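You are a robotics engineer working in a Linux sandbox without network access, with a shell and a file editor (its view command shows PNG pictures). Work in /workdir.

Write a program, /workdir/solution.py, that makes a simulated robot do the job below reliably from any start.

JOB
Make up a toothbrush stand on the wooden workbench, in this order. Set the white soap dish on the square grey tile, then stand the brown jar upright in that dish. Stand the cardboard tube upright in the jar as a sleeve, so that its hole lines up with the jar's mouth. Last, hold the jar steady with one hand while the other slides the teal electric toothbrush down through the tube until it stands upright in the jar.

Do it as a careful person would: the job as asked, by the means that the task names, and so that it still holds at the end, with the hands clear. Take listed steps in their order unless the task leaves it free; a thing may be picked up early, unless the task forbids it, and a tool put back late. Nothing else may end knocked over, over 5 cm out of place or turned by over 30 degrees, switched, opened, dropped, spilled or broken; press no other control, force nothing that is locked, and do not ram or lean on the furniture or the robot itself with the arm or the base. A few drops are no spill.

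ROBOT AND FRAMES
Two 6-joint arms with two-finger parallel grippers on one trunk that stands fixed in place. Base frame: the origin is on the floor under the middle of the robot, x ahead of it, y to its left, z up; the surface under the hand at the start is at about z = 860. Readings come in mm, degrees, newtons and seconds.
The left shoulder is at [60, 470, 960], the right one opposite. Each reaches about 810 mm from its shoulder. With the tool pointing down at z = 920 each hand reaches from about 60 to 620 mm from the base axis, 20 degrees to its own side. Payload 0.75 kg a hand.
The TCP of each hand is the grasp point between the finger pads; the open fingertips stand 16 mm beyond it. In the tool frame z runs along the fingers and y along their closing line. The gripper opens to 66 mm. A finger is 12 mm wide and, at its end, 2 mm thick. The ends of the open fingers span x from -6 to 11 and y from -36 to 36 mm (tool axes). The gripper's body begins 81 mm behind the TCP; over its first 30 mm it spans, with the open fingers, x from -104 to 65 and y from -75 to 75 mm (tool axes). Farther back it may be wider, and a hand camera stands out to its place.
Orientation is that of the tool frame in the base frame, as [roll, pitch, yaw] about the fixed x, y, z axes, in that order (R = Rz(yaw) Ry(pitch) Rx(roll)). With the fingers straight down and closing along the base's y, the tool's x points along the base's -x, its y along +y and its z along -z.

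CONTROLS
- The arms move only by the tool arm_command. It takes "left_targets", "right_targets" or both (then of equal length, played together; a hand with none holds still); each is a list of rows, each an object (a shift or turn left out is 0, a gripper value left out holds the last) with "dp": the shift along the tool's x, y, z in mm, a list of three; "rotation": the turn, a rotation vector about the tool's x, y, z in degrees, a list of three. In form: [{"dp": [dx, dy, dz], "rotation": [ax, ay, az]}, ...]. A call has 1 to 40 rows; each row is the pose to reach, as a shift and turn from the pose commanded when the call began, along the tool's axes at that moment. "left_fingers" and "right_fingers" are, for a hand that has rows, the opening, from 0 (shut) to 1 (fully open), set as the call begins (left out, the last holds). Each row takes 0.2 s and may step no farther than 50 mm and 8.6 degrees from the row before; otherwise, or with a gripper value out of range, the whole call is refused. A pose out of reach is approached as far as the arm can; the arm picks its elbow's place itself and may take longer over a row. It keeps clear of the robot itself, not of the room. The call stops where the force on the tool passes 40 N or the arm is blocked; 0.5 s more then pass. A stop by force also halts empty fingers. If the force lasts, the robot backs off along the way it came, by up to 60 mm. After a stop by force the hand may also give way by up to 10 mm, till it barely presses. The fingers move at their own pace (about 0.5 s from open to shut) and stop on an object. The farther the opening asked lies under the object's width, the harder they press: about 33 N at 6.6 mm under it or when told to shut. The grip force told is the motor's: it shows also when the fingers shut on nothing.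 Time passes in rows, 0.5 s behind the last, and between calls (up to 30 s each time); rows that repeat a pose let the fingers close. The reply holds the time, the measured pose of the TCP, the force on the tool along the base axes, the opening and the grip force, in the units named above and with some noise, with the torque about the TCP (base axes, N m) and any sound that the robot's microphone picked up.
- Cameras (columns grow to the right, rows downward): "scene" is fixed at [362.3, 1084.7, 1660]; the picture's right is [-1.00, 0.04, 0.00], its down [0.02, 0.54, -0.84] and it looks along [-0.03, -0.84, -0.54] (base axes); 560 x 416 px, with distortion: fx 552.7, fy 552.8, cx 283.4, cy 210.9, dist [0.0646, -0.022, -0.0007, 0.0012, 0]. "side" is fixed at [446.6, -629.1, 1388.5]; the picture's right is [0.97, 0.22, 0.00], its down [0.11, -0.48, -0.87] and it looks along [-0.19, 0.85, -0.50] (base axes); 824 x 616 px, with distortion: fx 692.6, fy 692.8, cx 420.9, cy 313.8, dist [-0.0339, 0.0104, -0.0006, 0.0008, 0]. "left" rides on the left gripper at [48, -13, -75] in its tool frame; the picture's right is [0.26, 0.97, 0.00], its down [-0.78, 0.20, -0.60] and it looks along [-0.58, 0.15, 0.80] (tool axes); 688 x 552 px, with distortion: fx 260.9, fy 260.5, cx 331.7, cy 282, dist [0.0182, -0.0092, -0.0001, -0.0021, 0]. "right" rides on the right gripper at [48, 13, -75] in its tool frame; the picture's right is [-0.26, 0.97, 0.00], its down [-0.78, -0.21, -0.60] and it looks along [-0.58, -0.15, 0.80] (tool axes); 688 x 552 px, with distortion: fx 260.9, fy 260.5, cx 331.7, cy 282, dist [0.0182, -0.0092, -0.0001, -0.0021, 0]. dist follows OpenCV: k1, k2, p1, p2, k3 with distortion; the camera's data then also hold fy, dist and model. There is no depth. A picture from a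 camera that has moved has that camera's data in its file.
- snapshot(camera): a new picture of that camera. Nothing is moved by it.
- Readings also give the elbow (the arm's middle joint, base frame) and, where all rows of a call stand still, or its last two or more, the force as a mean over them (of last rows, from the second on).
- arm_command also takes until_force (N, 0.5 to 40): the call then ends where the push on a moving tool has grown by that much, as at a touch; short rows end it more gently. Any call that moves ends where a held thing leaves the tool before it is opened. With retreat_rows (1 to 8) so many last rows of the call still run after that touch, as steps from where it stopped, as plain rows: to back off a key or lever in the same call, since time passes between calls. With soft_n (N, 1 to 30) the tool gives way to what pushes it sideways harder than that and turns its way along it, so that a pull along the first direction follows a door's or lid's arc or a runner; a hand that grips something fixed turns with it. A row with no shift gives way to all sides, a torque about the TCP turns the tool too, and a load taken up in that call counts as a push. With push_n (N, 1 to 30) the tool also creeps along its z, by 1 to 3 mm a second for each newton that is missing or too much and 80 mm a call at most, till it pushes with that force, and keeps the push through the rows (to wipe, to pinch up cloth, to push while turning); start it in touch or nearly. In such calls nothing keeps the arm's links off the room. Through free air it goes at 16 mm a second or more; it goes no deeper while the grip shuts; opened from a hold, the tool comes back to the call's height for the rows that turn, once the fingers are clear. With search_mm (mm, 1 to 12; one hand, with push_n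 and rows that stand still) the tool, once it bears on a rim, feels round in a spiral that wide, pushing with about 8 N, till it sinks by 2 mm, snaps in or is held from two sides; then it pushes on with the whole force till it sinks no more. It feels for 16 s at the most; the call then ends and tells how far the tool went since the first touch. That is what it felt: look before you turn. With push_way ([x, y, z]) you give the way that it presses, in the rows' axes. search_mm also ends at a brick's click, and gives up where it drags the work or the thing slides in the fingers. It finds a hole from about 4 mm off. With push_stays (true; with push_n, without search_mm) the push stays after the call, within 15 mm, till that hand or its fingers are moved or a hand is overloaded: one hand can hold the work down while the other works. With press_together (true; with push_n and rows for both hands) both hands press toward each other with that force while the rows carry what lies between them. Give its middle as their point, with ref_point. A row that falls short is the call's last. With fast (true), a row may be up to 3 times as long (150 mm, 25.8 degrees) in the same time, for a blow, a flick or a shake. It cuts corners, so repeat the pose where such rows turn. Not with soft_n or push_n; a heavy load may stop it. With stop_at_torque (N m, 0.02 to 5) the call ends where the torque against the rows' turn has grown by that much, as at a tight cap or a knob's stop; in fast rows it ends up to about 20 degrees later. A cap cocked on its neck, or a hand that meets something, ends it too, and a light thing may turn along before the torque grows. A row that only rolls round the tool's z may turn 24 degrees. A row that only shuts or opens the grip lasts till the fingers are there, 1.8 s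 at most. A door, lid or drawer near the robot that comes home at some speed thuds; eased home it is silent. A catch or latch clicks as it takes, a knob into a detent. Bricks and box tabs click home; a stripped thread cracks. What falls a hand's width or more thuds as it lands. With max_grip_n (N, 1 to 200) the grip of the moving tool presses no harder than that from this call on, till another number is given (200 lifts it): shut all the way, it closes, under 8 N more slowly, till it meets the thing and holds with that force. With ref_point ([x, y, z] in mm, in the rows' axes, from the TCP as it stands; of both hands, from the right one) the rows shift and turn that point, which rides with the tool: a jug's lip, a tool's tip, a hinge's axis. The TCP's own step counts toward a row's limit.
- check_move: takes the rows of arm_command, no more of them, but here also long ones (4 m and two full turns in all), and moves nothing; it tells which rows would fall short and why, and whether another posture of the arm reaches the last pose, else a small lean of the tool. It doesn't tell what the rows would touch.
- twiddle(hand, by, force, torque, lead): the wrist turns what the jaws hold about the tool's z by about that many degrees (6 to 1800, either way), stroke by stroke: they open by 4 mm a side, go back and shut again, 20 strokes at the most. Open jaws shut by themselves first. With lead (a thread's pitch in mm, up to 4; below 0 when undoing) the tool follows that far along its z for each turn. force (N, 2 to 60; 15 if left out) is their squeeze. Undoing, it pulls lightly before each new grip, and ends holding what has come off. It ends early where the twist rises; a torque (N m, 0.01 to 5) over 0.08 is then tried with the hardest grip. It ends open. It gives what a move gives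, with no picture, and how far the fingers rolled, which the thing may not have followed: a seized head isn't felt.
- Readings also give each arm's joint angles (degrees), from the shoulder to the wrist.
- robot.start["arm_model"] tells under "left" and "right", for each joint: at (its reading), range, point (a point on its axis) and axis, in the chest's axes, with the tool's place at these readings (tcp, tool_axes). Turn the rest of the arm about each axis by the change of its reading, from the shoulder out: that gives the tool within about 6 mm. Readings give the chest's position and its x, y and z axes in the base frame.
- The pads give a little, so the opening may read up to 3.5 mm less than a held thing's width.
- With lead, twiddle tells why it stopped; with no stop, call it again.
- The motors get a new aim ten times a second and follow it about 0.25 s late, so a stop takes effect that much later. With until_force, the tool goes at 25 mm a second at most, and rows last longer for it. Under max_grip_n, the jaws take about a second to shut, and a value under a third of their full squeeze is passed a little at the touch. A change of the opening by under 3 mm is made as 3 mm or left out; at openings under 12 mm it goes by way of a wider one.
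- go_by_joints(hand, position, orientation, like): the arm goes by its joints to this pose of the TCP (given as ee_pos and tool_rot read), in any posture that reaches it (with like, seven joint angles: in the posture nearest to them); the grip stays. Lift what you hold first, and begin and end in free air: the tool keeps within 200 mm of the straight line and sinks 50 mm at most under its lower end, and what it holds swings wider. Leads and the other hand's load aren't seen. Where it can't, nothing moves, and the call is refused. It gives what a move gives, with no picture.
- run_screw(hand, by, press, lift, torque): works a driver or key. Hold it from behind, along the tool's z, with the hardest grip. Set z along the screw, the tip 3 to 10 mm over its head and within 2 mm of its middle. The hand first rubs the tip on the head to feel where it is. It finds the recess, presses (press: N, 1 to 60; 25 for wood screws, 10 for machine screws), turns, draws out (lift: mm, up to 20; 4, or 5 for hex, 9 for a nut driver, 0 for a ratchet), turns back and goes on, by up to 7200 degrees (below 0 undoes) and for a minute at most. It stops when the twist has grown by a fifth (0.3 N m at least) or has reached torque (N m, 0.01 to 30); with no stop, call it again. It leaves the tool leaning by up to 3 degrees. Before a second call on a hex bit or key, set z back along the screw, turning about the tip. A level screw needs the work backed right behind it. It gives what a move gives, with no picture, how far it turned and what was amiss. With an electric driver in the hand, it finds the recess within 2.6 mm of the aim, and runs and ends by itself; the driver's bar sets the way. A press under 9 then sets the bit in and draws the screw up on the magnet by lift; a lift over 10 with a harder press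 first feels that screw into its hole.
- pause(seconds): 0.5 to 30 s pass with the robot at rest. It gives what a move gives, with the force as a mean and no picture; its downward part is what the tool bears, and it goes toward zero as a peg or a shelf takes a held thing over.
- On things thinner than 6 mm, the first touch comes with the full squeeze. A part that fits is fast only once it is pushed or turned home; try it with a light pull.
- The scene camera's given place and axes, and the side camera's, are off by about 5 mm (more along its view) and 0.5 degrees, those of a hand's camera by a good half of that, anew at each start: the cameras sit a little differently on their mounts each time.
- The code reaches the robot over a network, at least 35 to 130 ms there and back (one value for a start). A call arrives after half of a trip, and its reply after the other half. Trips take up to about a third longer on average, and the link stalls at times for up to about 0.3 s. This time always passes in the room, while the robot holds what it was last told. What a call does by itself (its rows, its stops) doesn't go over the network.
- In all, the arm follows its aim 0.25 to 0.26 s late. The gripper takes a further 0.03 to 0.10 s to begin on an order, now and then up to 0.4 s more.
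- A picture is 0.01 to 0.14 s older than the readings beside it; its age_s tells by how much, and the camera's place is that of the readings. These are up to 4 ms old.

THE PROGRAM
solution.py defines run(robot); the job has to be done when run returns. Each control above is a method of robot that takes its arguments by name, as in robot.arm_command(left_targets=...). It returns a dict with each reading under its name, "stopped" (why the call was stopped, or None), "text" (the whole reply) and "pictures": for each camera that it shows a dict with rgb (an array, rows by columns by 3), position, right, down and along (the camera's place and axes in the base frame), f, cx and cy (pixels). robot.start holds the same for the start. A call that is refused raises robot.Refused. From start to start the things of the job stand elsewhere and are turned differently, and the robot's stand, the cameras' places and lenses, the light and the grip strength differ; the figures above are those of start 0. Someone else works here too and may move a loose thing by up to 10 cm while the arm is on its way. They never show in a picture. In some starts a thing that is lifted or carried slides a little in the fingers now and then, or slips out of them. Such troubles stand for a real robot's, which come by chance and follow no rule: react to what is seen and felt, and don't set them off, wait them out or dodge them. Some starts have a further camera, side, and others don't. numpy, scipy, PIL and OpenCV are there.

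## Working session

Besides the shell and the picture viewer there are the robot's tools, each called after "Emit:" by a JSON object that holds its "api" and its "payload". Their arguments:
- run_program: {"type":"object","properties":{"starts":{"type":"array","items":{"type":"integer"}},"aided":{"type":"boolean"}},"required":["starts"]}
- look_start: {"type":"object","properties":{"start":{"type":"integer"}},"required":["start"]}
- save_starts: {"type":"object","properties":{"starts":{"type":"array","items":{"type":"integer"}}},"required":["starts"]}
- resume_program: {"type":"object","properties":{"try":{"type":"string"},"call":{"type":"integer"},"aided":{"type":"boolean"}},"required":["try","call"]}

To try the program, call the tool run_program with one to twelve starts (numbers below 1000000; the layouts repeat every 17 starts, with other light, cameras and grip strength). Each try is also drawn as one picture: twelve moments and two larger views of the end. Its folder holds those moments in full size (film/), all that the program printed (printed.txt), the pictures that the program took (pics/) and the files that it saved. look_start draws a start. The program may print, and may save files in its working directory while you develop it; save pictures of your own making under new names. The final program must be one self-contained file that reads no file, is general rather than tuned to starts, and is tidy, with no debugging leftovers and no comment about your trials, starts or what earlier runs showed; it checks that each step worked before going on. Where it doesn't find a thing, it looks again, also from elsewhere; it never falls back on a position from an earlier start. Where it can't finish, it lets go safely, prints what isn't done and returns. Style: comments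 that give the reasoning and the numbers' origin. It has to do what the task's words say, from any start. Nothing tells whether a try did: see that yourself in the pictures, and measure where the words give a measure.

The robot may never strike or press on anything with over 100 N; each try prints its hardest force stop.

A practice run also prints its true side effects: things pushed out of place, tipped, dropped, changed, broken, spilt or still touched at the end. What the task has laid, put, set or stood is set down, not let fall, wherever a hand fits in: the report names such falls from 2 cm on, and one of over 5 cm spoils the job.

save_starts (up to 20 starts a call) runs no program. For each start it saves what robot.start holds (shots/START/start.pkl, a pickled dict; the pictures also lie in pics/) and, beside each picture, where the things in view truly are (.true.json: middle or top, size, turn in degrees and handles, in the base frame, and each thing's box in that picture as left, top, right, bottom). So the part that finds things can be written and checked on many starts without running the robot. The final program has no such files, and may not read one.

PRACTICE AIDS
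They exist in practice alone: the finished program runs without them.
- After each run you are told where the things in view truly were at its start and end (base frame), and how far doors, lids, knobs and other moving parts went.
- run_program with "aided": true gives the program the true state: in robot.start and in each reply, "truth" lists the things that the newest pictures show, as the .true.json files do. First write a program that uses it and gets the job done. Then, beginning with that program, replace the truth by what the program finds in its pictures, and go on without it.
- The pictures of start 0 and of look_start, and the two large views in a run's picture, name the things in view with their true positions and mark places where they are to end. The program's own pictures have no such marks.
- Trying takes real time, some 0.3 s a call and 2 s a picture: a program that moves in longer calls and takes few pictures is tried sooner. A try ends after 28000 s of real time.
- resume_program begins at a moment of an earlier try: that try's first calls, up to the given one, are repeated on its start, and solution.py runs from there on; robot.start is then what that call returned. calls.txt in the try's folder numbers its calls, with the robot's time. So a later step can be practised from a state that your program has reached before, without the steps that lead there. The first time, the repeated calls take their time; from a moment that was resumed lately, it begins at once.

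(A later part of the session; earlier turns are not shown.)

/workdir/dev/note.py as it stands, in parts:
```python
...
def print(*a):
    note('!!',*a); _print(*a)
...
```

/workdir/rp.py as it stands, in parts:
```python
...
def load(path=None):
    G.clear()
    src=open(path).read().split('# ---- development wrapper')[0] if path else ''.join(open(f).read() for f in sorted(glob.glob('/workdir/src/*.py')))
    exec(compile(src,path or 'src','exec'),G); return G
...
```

Emit:
{"api": "resume_program", "payload": {"try": "011_start46", "call": 232}}

```text
start 46: the program ran to its end; ended at 585 s after 9 calls; force stops 0; side effects: none; picture: runs/012_start46/film.png
truly, at the start (base frame, mm): soap dish middle [357.0, -177.0, 871.0], turned -22.0 degrees; spare floor tile middle [486.0, 56.0, 864.0], turned 81.0 degrees; refill jar middle [499.0, -230.0, 897.0], turned -38.0 degrees; cardboard roll core middle [425.0, 220.0, 880.0], turned 90.0 degrees; electric toothbrush middle [466.0, 359.0, 971.0], turned 108.0 degrees; soap blank middle [587.0, -125.0, 869.0], turned -126.0 degrees; soap blank middle [612.0, -235.0, 869.0], turned -103.0 degrees; soap blank middle [597.0, -320.0, 869.0], turned -62.0 degrees; soap end middle [621.0, 100.0, 865.0], turned -114.0 degrees; soap end middle [630.0, 40.0, 865.0], turned -64.0 degrees; travel soap case lid middle [575.0, -430.0, 891.0], turned to -0.0 degrees (shut 0.0, open 100.0); soap end middle [632.0, -20.0, 865.0], turned -69.0 degrees; travel soap case middle [577.0, -430.0, 874.0], turned -90.0 degrees
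truly, at the end (base frame, mm): soap dish middle [485.0, 57.0, 879.0], turned 0.0 degrees; spare floor tile middle [486.0, 56.0, 864.0], turned 81.0 degrees; refill jar middle [484.0, 58.0, 909.0], turned -34.0 degrees; cardboard roll core middle [484.0, 57.0, 921.0], turned -96.0 degrees; electric toothbrush middle [484.0, 55.0, 987.0], turned 44.0 degrees; soap end middle [621.0, 100.0, 865.0], turned -114.0 degrees; soap end middle [630.0, 40.0, 865.0], turned -64.0 degrees; soap end middle [632.0, -20.0, 865.0], turned -69.0 degrees; soap blank middle [587.0, -125.0, 869.0], turned -126.0 degrees; scaled tap aerator middle [630.0, 250.0, 867.0], turned -90.0 degrees; tap aerator middle [639.0, 290.0, 867.0], turned -90.0 degrees; tap aerator middle [629.0, 330.0, 867.0], turned -90.0 degrees; soap blank middle [612.0, -235.0, 869.0], turned -103.0 degrees; soap flake drawer middle [828.0, 50.0, 896.0], slid to 0.0 (shut 0.0, open 82.0); ultrasonic bath timer middle [757.0, 290.0, 932.0], turned to 0.0 degrees (shut 0.0, open 240.0); soap mill crank middle [847.0, 34.0, 955.0], turned to 0.0 degrees (shut 0.0, open 360.0)
truly, parts that move: travel soap case lid turns from 0 (shut) to 100 (open) degrees: -0 at the start, -0 to -0 on the way, -0 at the end; jaw of peg one turns from 0 (shut) to 16 (open) degrees: -0 at the start, -0 to -0 on the way, -0 at the end; jaw of peg four turns from 0 (shut) to 16 (open) degrees: -0 at the start, -0 to -0 on the way, -0 at the end; jaw of peg two turns from 0 (shut) to 16 (open) degrees: -0 at the start, -0 to -0 on the way, -0 at the end; jaw of peg five turns from 0 (shut) to 16 (open) degrees: -0 at the start, -0 to -0 on the way, -0 at the end; ultrasonic bath timer turns from 0 (shut) to 240 (open) degrees: 0 at the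 start, 0 to 0 on the way, 0 at the end; soap press lever turns from 0 (shut) to 62 (open) degrees: -0 at the start, -0 to -0 on the way, -0 at the end; soap press die slides from 0 (shut) to 28 (open) mm: 0 at the start, 0 to 0 on the way, 0 at the end
{'right_fingers': 1.0, 'max_grip_n': 200} 63.6 10.0 
{'right_fingers': 1.0} 63.6 9.3 
{'right_fingers': 0.0, 'max_grip_n': 20} 63.2 18.6 
{'right_fingers': 1.0} 66.0 0.1 
{'right_fingers': 0.0, 'max_grip_n': 12} 63.6 10.1 
{'right_fingers': 0.0, 'max_grip_n': 200} 62.9 32.1 
{'right_fingers': 1.0} 66.0 0.1 
{'right_fingers': 0.0, 'max_grip_n': 25} 63.2 22.8 
{'right_fingers': 1.0, 'max_grip_n': 200} 66.0 0.0
```

```bash
cd /workdir && cat > t26.py <<'E'
import pickle,glob,numpy as np,sys
from scipy.spatial.transform import Rotation as Ro
for d in sorted(glob.glob('runs/0*')):
    if d<'runs/007' or '009' in d: continue
    try: L=pickle.load(open(d+'/log.pkl','rb'))
    except Exception: continue
    T=None; pend=None
    for i,(n,k,r) in enumerate(L):
        t=[t for t in r.get('truth',[]) if t['name']=='refill jar']
        if t: T=t[0]
        for h in('left','right'):
            if k.get(h+'_fingers')==0 and r[h+'_gripper_width']>50:
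                R=Ro.from_euler('xyz',r[h+'_tool_rot'],degrees=True).as_matrix()
                a=(np.degrees(np.arctan2(R[1,1],R[0,1]))-T['yaw'])%180
                print(d[5:],h[0],'w',r[h+'_gripper_width'],'F',r[h+'_gripper_force'],'true~',round(r[h+'_gripper_width']+.032*r[h+'_gripper_force'],1),'rel yaw',round(a),'tilt',round(180-np.degrees(np.arccos(R[2,2]))),k.get('max_grip_n'))
    del L
E
python t26.py | sort -k11 -n; grep -h "at jar" runs/01[01]*/notes.txt | cut -c1-34 | tr '\n' ' '
```

```text
010_start37 r w 63.3 F 10.5 true~ 63.6 rel yaw 4 tilt 62 12
011_start40 r w 60.0 F 22.4 true~ 60.7 rel yaw 19 tilt 54 25
011_start46 r w 60.5 F 22.4 true~ 61.2 rel yaw 28 tilt 52 25
011_start46 r w 63.6 F 9.1 true~ 63.9 rel yaw 37 tilt 66 12
007_start22 r w 60.6 F 19.3 true~ 61.2 rel yaw 48 tilt 45 20
011_start40 r w 61.4 F 9.4 true~ 61.7 rel yaw 48 tilt 69 12
007_start22 r w 59.8 F 18.5 true~ 60.4 rel yaw 49 tilt 55 20
010_start35 r w 61.6 F 9.7 true~ 61.9 rel yaw 50 tilt 61 12
008_start22 l w 60.3 F 23.9 true~ 61.1 rel yaw 57 tilt 46 25
010_start22 l w 60.5 F 24.5 true~ 61.3 rel yaw 58 tilt 46 25
008_start0 l w 62.9 F 22.8 true~ 63.6 rel yaw 71 tilt 48 25
011_start42 l w 60.1 F 22.6 true~ 60.8 rel yaw 88 tilt 48 25
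010_start37 r w 60.2 F 22.2 true~ 60.9 rel yaw 93 tilt 50 25
007_start22 r w 64.2 F 18.4 true~ 64.8 rel yaw 102 tilt 50 20
010_start35 r w 59.8 F 23.0 true~ 60.5 rel yaw 130 tilt 50 25
008_start0 r w 63.2 F 9.7 true~ 63.5 rel yaw 147 tilt 70 12
008_start22 r w 63.5 F 11.9 true~ 63.9 rel yaw 148 tilt 63 12
010_start22 r w 62.9 F 11.8 true~ 63.3 rel yaw 150 tilt 63 12
011_start42 r w 63.2 F 9.6 true~ 63.5 rel yaw 179 tilt 69 12
#87 at jar [ 0.1 -0.8  0.6] [444.4 #209 at jar [-0.3  0.4 -2.6] [403. #87 at jar [ 0.1 -1.1 -0.6] [ 438. #204 at jar [0.7 0.4 2.1] [358.5   #87 at jar [0.8 0.1 1. ] [431.8 -8 #217 at jar [-0.2 -0.2 -0.9] [314. #91 at jar [-1.1  0.9  0.4] [ 458. #215 at jar [0.2 0.7 0.4] [403.8 1 #87 at jar [ 0.5  0.4 -0. ] [450.  #205 at jar [-0.2  0.9 -1.2] [416. #88 at jar [0.  0.3 0.2] [ 494.9 - #210 at jar [0.1 0.2 0.8] [478.6   
```

```bash
cd /workdir && cat > solution.py <<'E'
import numpy as np
from scipy.spatial.transform import Rotation as Ro
def run(robot):
    R=Ro.from_euler('xyz',robot.start['right_tool_rot'],degrees=True).as_matrix()
    def f(n=5,dz=0,**k):
        r=robot.arm_command(right_targets=[{'dp':(R.T@[0,0,dz*(i+1)/n]).tolist()} for i in range(n)],**k); print(dz,k,r['right_gripper_width'],r['right_gripper_force'],r['right_ee_pos'][2])
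    f(right_fingers=0.0,max_grip_n=25)
    f(right_fingers=0.0,max_grip_n=2)
    f(dz=-12)
    f(right_fingers=0.0,max_grip_n=2)
    f(right_fingers=1.0)
E
```

```text
(no output)
```

Emit:
{"api": "resume_program", "payload": {"try": "011_start46", "call": 232}}

```text
start 46: the program ran to its end; ended at 578 s after 5 calls; force stops 0; side effects: none; picture: runs/013_start46/film.png
truly, at the start (base frame, mm): soap dish middle [357.0, -177.0, 871.0], turned -22.0 degrees; spare floor tile middle [486.0, 56.0, 864.0], turned 81.0 degrees; refill jar middle [499.0, -230.0, 897.0], turned -38.0 degrees; cardboard roll core middle [425.0, 220.0, 880.0], turned 90.0 degrees; electric toothbrush middle [466.0, 359.0, 971.0], turned 108.0 degrees; soap blank middle [587.0, -125.0, 869.0], turned -126.0 degrees; soap blank middle [612.0, -235.0, 869.0], turned -103.0 degrees; soap blank middle [597.0, -320.0, 869.0], turned -62.0 degrees; soap end middle [621.0, 100.0, 865.0], turned -114.0 degrees; soap end middle [630.0, 40.0, 865.0], turned -64.0 degrees; travel soap case lid middle [575.0, -430.0, 891.0], turned to -0.0 degrees (shut 0.0, open 100.0); soap end middle [632.0, -20.0, 865.0], turned -69.0 degrees; travel soap case middle [577.0, -430.0, 874.0], turned -90.0 degrees
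truly, at the end (base frame, mm): soap dish middle [486.0, 57.0, 879.0], turned 0.0 degrees; spare floor tile middle [486.0, 56.0, 864.0], turned 81.0 degrees; refill jar middle [485.0, 58.0, 909.0], turned -34.0 degrees; cardboard roll core middle [485.0, 57.0, 921.0], turned -95.0 degrees; electric toothbrush middle [485.0, 56.0, 987.0], turned 44.0 degrees; soap end middle [621.0, 100.0, 865.0], turned -114.0 degrees; soap end middle [630.0, 40.0, 865.0], turned -64.0 degrees; soap end middle [632.0, -20.0, 865.0], turned -69.0 degrees; soap blank middle [587.0, -125.0, 869.0], turned -126.0 degrees; scaled tap aerator middle [630.0, 250.0, 867.0], turned -90.0 degrees; tap aerator middle [639.0, 290.0, 867.0], turned -90.0 degrees; tap aerator middle [629.0, 330.0, 867.0], turned -90.0 degrees; soap blank middle [612.0, -235.0, 869.0], turned -103.0 degrees; soap flake drawer middle [828.0, 50.0, 896.0], slid to 0.0 (shut 0.0, open 82.0); ultrasonic bath timer middle [757.0, 290.0, 932.0], turned to 0.0 degrees (shut 0.0, open 240.0); soap mill crank middle [847.0, 34.0, 955.0], turned to 0.0 degrees (shut 0.0, open 360.0)
truly, parts that move: travel soap case lid turns from 0 (shut) to 100 (open) degrees: -0 at the start, -0 to -0 on the way, -0 at the end; soap flake drawer slides from 0 (shut) to 82 (open) mm: 0 at the start, 0 to 0 on the way, 0 at the end; ultrasonic bath timer turns from 0 (shut) to 240 (open) degrees: 0 at the start, 0 to 0 on the way, 0 at the end; soap mill crank turns from 0 (shut) to 360 (open) degrees: 0 at the start, 0 to 0 on the way, 0 at the end
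0 {'right_fingers': 0.0, 'max_grip_n': 25} 63.2 22.1 906.9
0 {'right_fingers': 0.0, 'max_grip_n': 2} 63.9 4.0 906.8
-12 {} 63.9 3.9 906.1
0 {'right_fingers': 0.0, 'max_grip_n': 2} 63.6 3.7 905.6
0 {'right_fingers': 1.0} 66.0 0.0 899.4
```

```bash
cd /workdir && cat mk.sh && wc -l src/*.py dev/*.py && cat src/a_geometry.py src/b_arm.py
```

```text
#!/bin/bash
# mk.sh [test file]
cd /workdir; cat src/[a-e]_*.py ${1:-src/f_job.py} dev/note.py dev/log.py > solution.py; python -m py_compile solution.py
   95 src/a_geometry.py
  200 src/b_arm.py
  245 src/c_views.py
  247 src/d_things.py
  236 src/e_bench.py
  362 src/f_job.py
   66 dev/base0.py
   30 dev/log.py
   11 dev/note.py
   13 dev/survey.py
   29 dev/t_grip.py
   13 dev/t_ins.py
 1547 total
"""Make up a toothbrush stand: dish on tile, jar in dish, tube in jar, brush through tube.

The read pose of a hand is degrees off, while the fits of this job leave 2 to 5 mm.  So the
program first locates every picture on the bench by the wood's grain, and learns from that what
is wrong with each arm's readings.  The things are found by laying their outlines over several
located pictures.  Each is looked at again before it is gripped, in the fingers, and after it is
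set down.

Units are mm and degrees; a pose is a 4 x 4 matrix in the base frame.
"""
import itertools

import cv2
import numpy as np
from numpy.linalg import inv, norm
from scipy.spatial.transform import Rotation

BENCH = 860.0       # height of the bench top; the calibration refers everything to this plane
OPEN = 66.0         # widest opening of the fingers
X, Y, Z = 0, 1, 2


class Setback(Exception):
    """A step went wrong in a way that a fresh look and another attempt may mend."""


# --------------------------------------------------------------------------------- geometry

def turn(axis, degrees):
    """Rotation about a coordinate axis; an array of angles gives an array of poses."""
    angle = np.radians(degrees)
    pose = np.tile(np.eye(4), np.shape(angle) + (1, 1))
    i, j = (axis + 1) % 3, (axis + 2) % 3
    pose[..., i, i] = pose[..., j, j] = np.cos(angle)
    pose[..., j, i], pose[..., i, j] = np.sin(angle), -np.sin(angle)
    return pose


def shift(x, y, z):
    """Translation; arrays give an array of poses."""
    offset = np.stack(np.broadcast_arrays(x, y, z), -1)
    pose = np.tile(np.eye(4), offset.shape[:-1] + (1, 1))
    pose[..., :3, 3] = offset
    return pose


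def nudge(pose, step):
    """The pose shifted by step[:3] and turned in place by the rotation vector step[3:]."""
    out = pose.copy()
    out[:3, 3] += step[:3]
    out[:3, :3] = Rotation.from_rotvec(step[3:], degrees=True).as_matrix() @ pose[:3, :3]
    return out


def gap(pose, origin):
    """The step with which nudge() takes origin to pose."""
    rotation = Rotation.from_matrix(pose[:3, :3] @ origin[:3, :3].T)
    return np.r_[pose[:3, 3] - origin[:3, 3], rotation.as_rotvec(degrees=True)]


def carry(pose, points):
    """Points given in the frame of a pose, in the frame that the pose is given in."""
    return points @ np.swapaxes(pose[..., :3, :3], -1, -2) + pose[..., None, :3, 3]


def unit(vectors):
    return vectors / np.maximum(norm(vectors, axis=-1, keepdims=True), 1e-9)


def lean(pose):
    """Angle between the z axis of a pose and the vertical."""
    return np.degrees(np.arccos(np.clip(pose[..., Z, Z], -1, 1)))


def attitude(heading, tilt, roll=0.0):
    """Fingers tilted from straight down towards a heading.  They close level at a roll of 0
    (camera below them) and of 180 (camera above them)."""
    return turn(Z, heading) @ turn(Y, 180 - np.asarray(tilt)) @ turn(Z, roll)


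def combinations(*choices):
    """Every combination of the choices, as one array for each."""
    return np.transpose(list(itertools.product(*choices)))


def rigid(axes, position):
    """Pose from rounded axes (the rows) and a position."""
    pose = shift(*position)
    pose[:3, :3] = Rotation.from_matrix(np.transpose(axes)).as_matrix()
    return pose


def camera_pose(picture):
    return rigid([picture["right"], picture["down"], picture["along"]], picture["position"])


# ------------------------------------------------------------------------------------- arms

# Links and joint ranges, worked out from the robot's arm_model.  The three wrist axes meet.
UPPER_ARM, FOREARM, HAND = 305.87, 300.0, 199.8
RISE = 78.77        # elevation of the upper arm at a shoulder reading of 0
# The wrist is kept bent one way, so that a pose has one posture and no path crosses a
# singularity.  The elbow is kept well bent: friction reads as a force of 12.5 N over the sine
# of half its bend, which passes the 40 N that stop a move at readings under 48 degrees.
LOWEST = np.array([-100.0, -100.0, 51.0, -170.0, 12.0, -171.0])
HIGHEST = np.array([120.0, 67.0, 172.0, 170.0, 122.0, 171.0])
# How far an arm may differ from its model (one sigma): six joint zeros, place and tilt of the
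# shoulder, place and tilt of the tool, two link lengths, sag of shoulder and elbow.
FAULT_SIGMA = np.r_[1, 1, 1, 2, 2, 3, 4, 4, 3, .3, .3, .3, .7, .7, .7, .2, .2, .2, 1, 1, .3, .3]
PARKED = np.array([10.0, -35.0, 100.0, 0.0, 100.0, 10.0])   # drawn in beside the trunk


def wrist_reach(q):
    """Level distance from shoulder to wrist, which sets the weight on the shoulder."""
    return (UPPER_ARM * np.cos(np.radians(RISE - q[..., 1]))
            + FOREARM * np.sin(np.radians(q[..., 1] + q[..., 2])))


class Arm:
    """Kinematics and motion of one arm.  Joint vectors q are in terms of the readings."""

    def __init__(self, robot, name):
        self.robot, self.name = robot, name
        self.side = 1 if name == "right" else -1
        self.shoulder = shift(60, -470 * self.side, 960)
        self.fault = np.zeros(len(FAULT_SIGMA))
        self.lag_bias = np.zeros((2, 6))
        self.load = self.grip = None        # the thing in the fingers; its pose in the tool
        self.steadying = False              # whether the fingers hold a thing where it stands
        self.read(robot.start)
        self.aim = self.q.copy()            # the joints as last commanded
        self.given_mount = inv(self.read_pose) @ camera_pose(robot.start["pictures"][name])
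        self.mount = self.given_mount       # the camera on the tool, refined from the fingers

    def read(self, reply):
        turned = Rotation.from_euler("xyz", reply[self.name + "_tool_rot"], degrees=True)
        self.read_pose = rigid(turned.as_matrix().T, reply[self.name + "_ee_pos"])
        self.q = self.joints(self.read_pose, 0 * self.fault)
        self.width = reply[self.name + "_gripper_width"]
        if self.load:
            self.load.pose = self.tool() @ self.grip

    def idle(self):
        return not (self.load or self.steadying)

    @staticmethod
    def zeros(q, fault):
        """What has to be added to the readings to give the true joint angles."""
        offset = np.zeros(np.shape(q)) + fault[:6]
        offset[..., 1] += fault[20] * wrist_reach(q) / 400
        offset[..., 2] += fault[21] * np.sin(np.radians(q[..., 1] + q[..., 2]))
        return offset

    def frames(self, q, fault):
        """Poses of elbow, wrist and tool."""
        a = np.moveaxis(q + self.zeros(q, fault), -1, 0)
        elbow = (nudge(self.shoulder, fault[6:12]) @ turn(Z, self.side * a[0])
                 @ turn(Y, a[1] - RISE) @ shift(UPPER_ARM + fault[18], 0, 0))
        wrist = elbow @ turn(Y, a[2] + RISE - 90) @ shift(FOREARM + fault[19], 0, 0)
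        tool = wrist @ turn(X, self.side * a[3]) @ turn(Y, a[4]) @ turn(X, self.side * a[5])
        return elbow, wrist, tool @ turn(Y, 90) @ nudge(shift(0, 0, HAND), fault[12:18])

    def tool(self, q=None, fault=None):
        """Where the tool truly is at these readings (by default, now)."""
        return self.frames(self.q if q is None else q, self.fault if fault is None else fault)[2]

    def joints(self, pose, fault=None):
        """Readings at which the tool truly has this pose; out of reach, the elbow is straight."""
        fault = self.fault if fault is None else fault
        wrist = (inv(nudge(self.shoulder, fault[6:12])) @ pose
                 @ inv(nudge(shift(0, 0, HAND), fault[12:18])) @ turn(Y, -90))
        x, y, z = np.moveaxis(wrist[..., :3, 3], -1, 0)
        a, b = UPPER_ARM + fault[18], FOREARM + fault[19]
        bend = np.arccos(np.clip((x * x + y * y + z * z - a * a - b * b) / (2 * a * b), -1, 1))
        rise = np.arctan2(z, np.hypot(x, y)) + np.arctan2(b * np.sin(bend), a + b * np.cos(bend))
        yaw, rise, bend = np.degrees([np.arctan2(y, x), rise, bend])
        m = turn(Y, rise - bend) @ turn(Z, -yaw) @ wrist
        twist, pitch, roll = np.degrees([np.arctan2(m[..., 1, 0], -m[..., 2, 0]),
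                                         np.arccos(np.clip(m[..., 0, 0], -1, 1)),
                                         np.arctan2(m[..., 0, 1], m[..., 0, 2])])
        q = np.stack([self.side * yaw, RISE - rise, bend + 90 - RISE,
                      self.side * twist, pitch, self.side * roll], -1)
        return q - self.zeros(q - self.zeros(q, fault), fault)

    def spheres(self, q, width):
        """Centres and radii of spheres that enclose the arm; the first eight are the fingers.
        The sizes follow the gripper's given extents and its outline in the pictures."""
        hand = [(x, s * (width / 2 + y), z, r) for s in (-1, 1) for x, y, z, r in
                ((4, 1, 10, 7), (3, 5, -9, 11), (2, 11, -31, 18), (0, 19, -60, 27))]
        hand += [(0, -44, -104, 35), (0, 0, -104, 35), (0, 44, -104, 35),
                 (48, 13 * self.side, -86, 22), (-42, 0, -116, 26), (-76, 0, -122, 37),
                 (0, 0, -152, 40), (0, 0, -200, 42)]
        hand = np.array(hand, float)
        elbow, wrist, tool = self.frames(q, self.fault)
        links = [carry(frame, np.outer(np.arange(-55, -300, -55), (1, 0, 0)))
                 for frame in (wrist, elbow)]
        return (np.concatenate([carry(tool, hand[:, :3])] + links, -2),
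                np.r_[hand[:, 3], [40] * 10])

    def lag(self, q, rising):
        """How far each joint stops short of its command, for a rising or a falling reading.
        This is friction and sag, measured on the arm; at shoulder and elbow it grows with the
        weight that they bear."""
        reach = wrist_reach(q) / 100
        forearm = np.sin(np.radians(q[1] + q[2]))
        up = np.array([.15, .5 - .16 * reach, -.25 + .5 * forearm, .3, .05, .2])
        down = np.array([-.2, -.35 - .52 * reach, -.8 * forearm, -.25, -.4, -.2])
        return np.where(rising, up + self.lag_bias[1], down + self.lag_bias[0])

    def command(self, aims, **options):
        """Send joint vectors as rows, forty to a call."""
        for first in range(0, len(aims), 40):
            part = aims[first:first + 40]
            steps = [gap(pose, np.eye(4)) for pose in
                     inv(self.tool(self.aim, 0 * self.fault)) @ self.tool(part, 0 * self.fault)]
            rows = [{"dp": step[:3].tolist(), "rotation": step[3:].tolist()} for step in steps]
            reply = self.robot.arm_command(**{self.name + "_targets": rows}, **options)
            self.read(reply)
            self.aim = part[-1]
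            if reply["stopped"]:
                self.resume()
                raise Setback(f"the {self.name} arm {reply['stopped'][:90]}")

    def resume(self, raised=0.0):
        """Rows count from the commanded pose, which is unknown at the start and after a stop.
        A move by joints, to where the arm is or a little higher, makes it known."""
        self.aim = self.q - raised * np.eye(6)[1]
        pose = self.tool(self.aim, 0 * self.fault)
        angles = Rotation.from_matrix(pose[:3, :3]).as_euler("xyz", degrees=True)
        try:
            self.read(self.robot.go_by_joints(
                hand=self.name, position=pose[:3, 3].tolist(), orientation=angles.tolist(),
                like=np.insert(self.aim, 2, 0.0).tolist()))
        except self.robot.Refused:
            self.aim = self.q.copy()    # nothing has moved, and a stop leaves the command here

    def follow(self, path, pace, free=True):
        """Run through joint vectors at up to `pace` mm a row, easing in and out.  Each joint
        is led by its lag; moves in free air also teach what that lag is today."""
        path = np.vstack([self.q, path])
        path = np.vstack([np.linspace(a, b, 6)[1:] for a, b in zip(path, path[1:])])
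        path = np.vstack([self.q, path])
        poses = self.tool(path)
        steps = np.array([gap(b, a) for a, b in zip(poses, poses[1:])])
        # A degree counts as 5 mm, which keeps a row of 36 mm under the limit of 8.6 degrees.
        lengths = np.max([norm(steps[:, :3], axis=1), 5 * norm(steps[:, 3:], axis=1),
                          4 * np.abs(np.diff(path, axis=0)).max(1)], 0)
        along = np.r_[0, np.cumsum(lengths + 1e-6)]
        count = int(along[-1] / pace) + 4
        speed = np.minimum(np.minimum(np.arange(count), np.arange(count)[::-1]) + 1, 4)
        marks = np.cumsum(speed) / speed.sum() * along[-1]
        # A lead beyond any friction is the arm pressing on something; that is given up.
        lag = np.clip(self.aim - self.q, self.lag(self.q, False) - 0.2, self.lag(self.q, True) + 0.2)
        held, aims = self.q.copy(), []
        rising, led = np.zeros(6, bool), np.zeros(6, bool)
        for q in np.transpose([np.interp(marks, along, joint) for joint in path.T]):
            moves = np.abs(q - held) > 0.04
            rising, held = np.where(moves, q > held, rising), np.where(moves, q, held)
            lag, led = np.where(moves, self.lag(q, rising), lag), led | moves
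            aims.append(held + lag)
        self.command(np.array(aims))
        if free:
            self.lag_bias[rising.astype(int), range(6)] += 0.6 * led * (held - self.q)
            self.lag_bias = self.lag_bias.clip(-0.6, 0.6)

    def line(self, start, goal):
        """Joint vectors that take the tool straight from one pose to another."""
        step = gap(goal, start)
        parts = np.linspace(0, 1, 2 + int(max(norm(step[:3]) / 10, norm(step[3:]) / 3)))
        return self.joints(np.array([nudge(start, step * part) for part in parts[1:]]))

    def move(self, goal, pace=12, free=True):
        """Go straight to a true pose."""
        path = self.line(self.tool(), goal)
        if not within_range(path, slack=2).all():
            raise Setback(f"the {self.name} arm can't reach")
        self.follow(path, pace, free)

    def settle(self, goal, tolerance=1.0):
        """Move to a pose, then work off what friction has left of the way."""
        self.move(goal)
        for _ in range(4):
            if norm(gap(goal, self.tool())[:3]) < tolerance:
                break
            self.move(goal)

    def fingers(self, width, force=200):
        """Set the opening, holding still until the fingers are there."""
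        self.command(np.tile(self.aim, (5, 1)), max_grip_n=force,
                     **{self.name + "_fingers": float(np.clip(width / OPEN, 0, 1))})


def within_range(q, slack=0.0):
    return ((q > LOWEST - slack) & (q < HIGHEST + slack)).all(-1)
```

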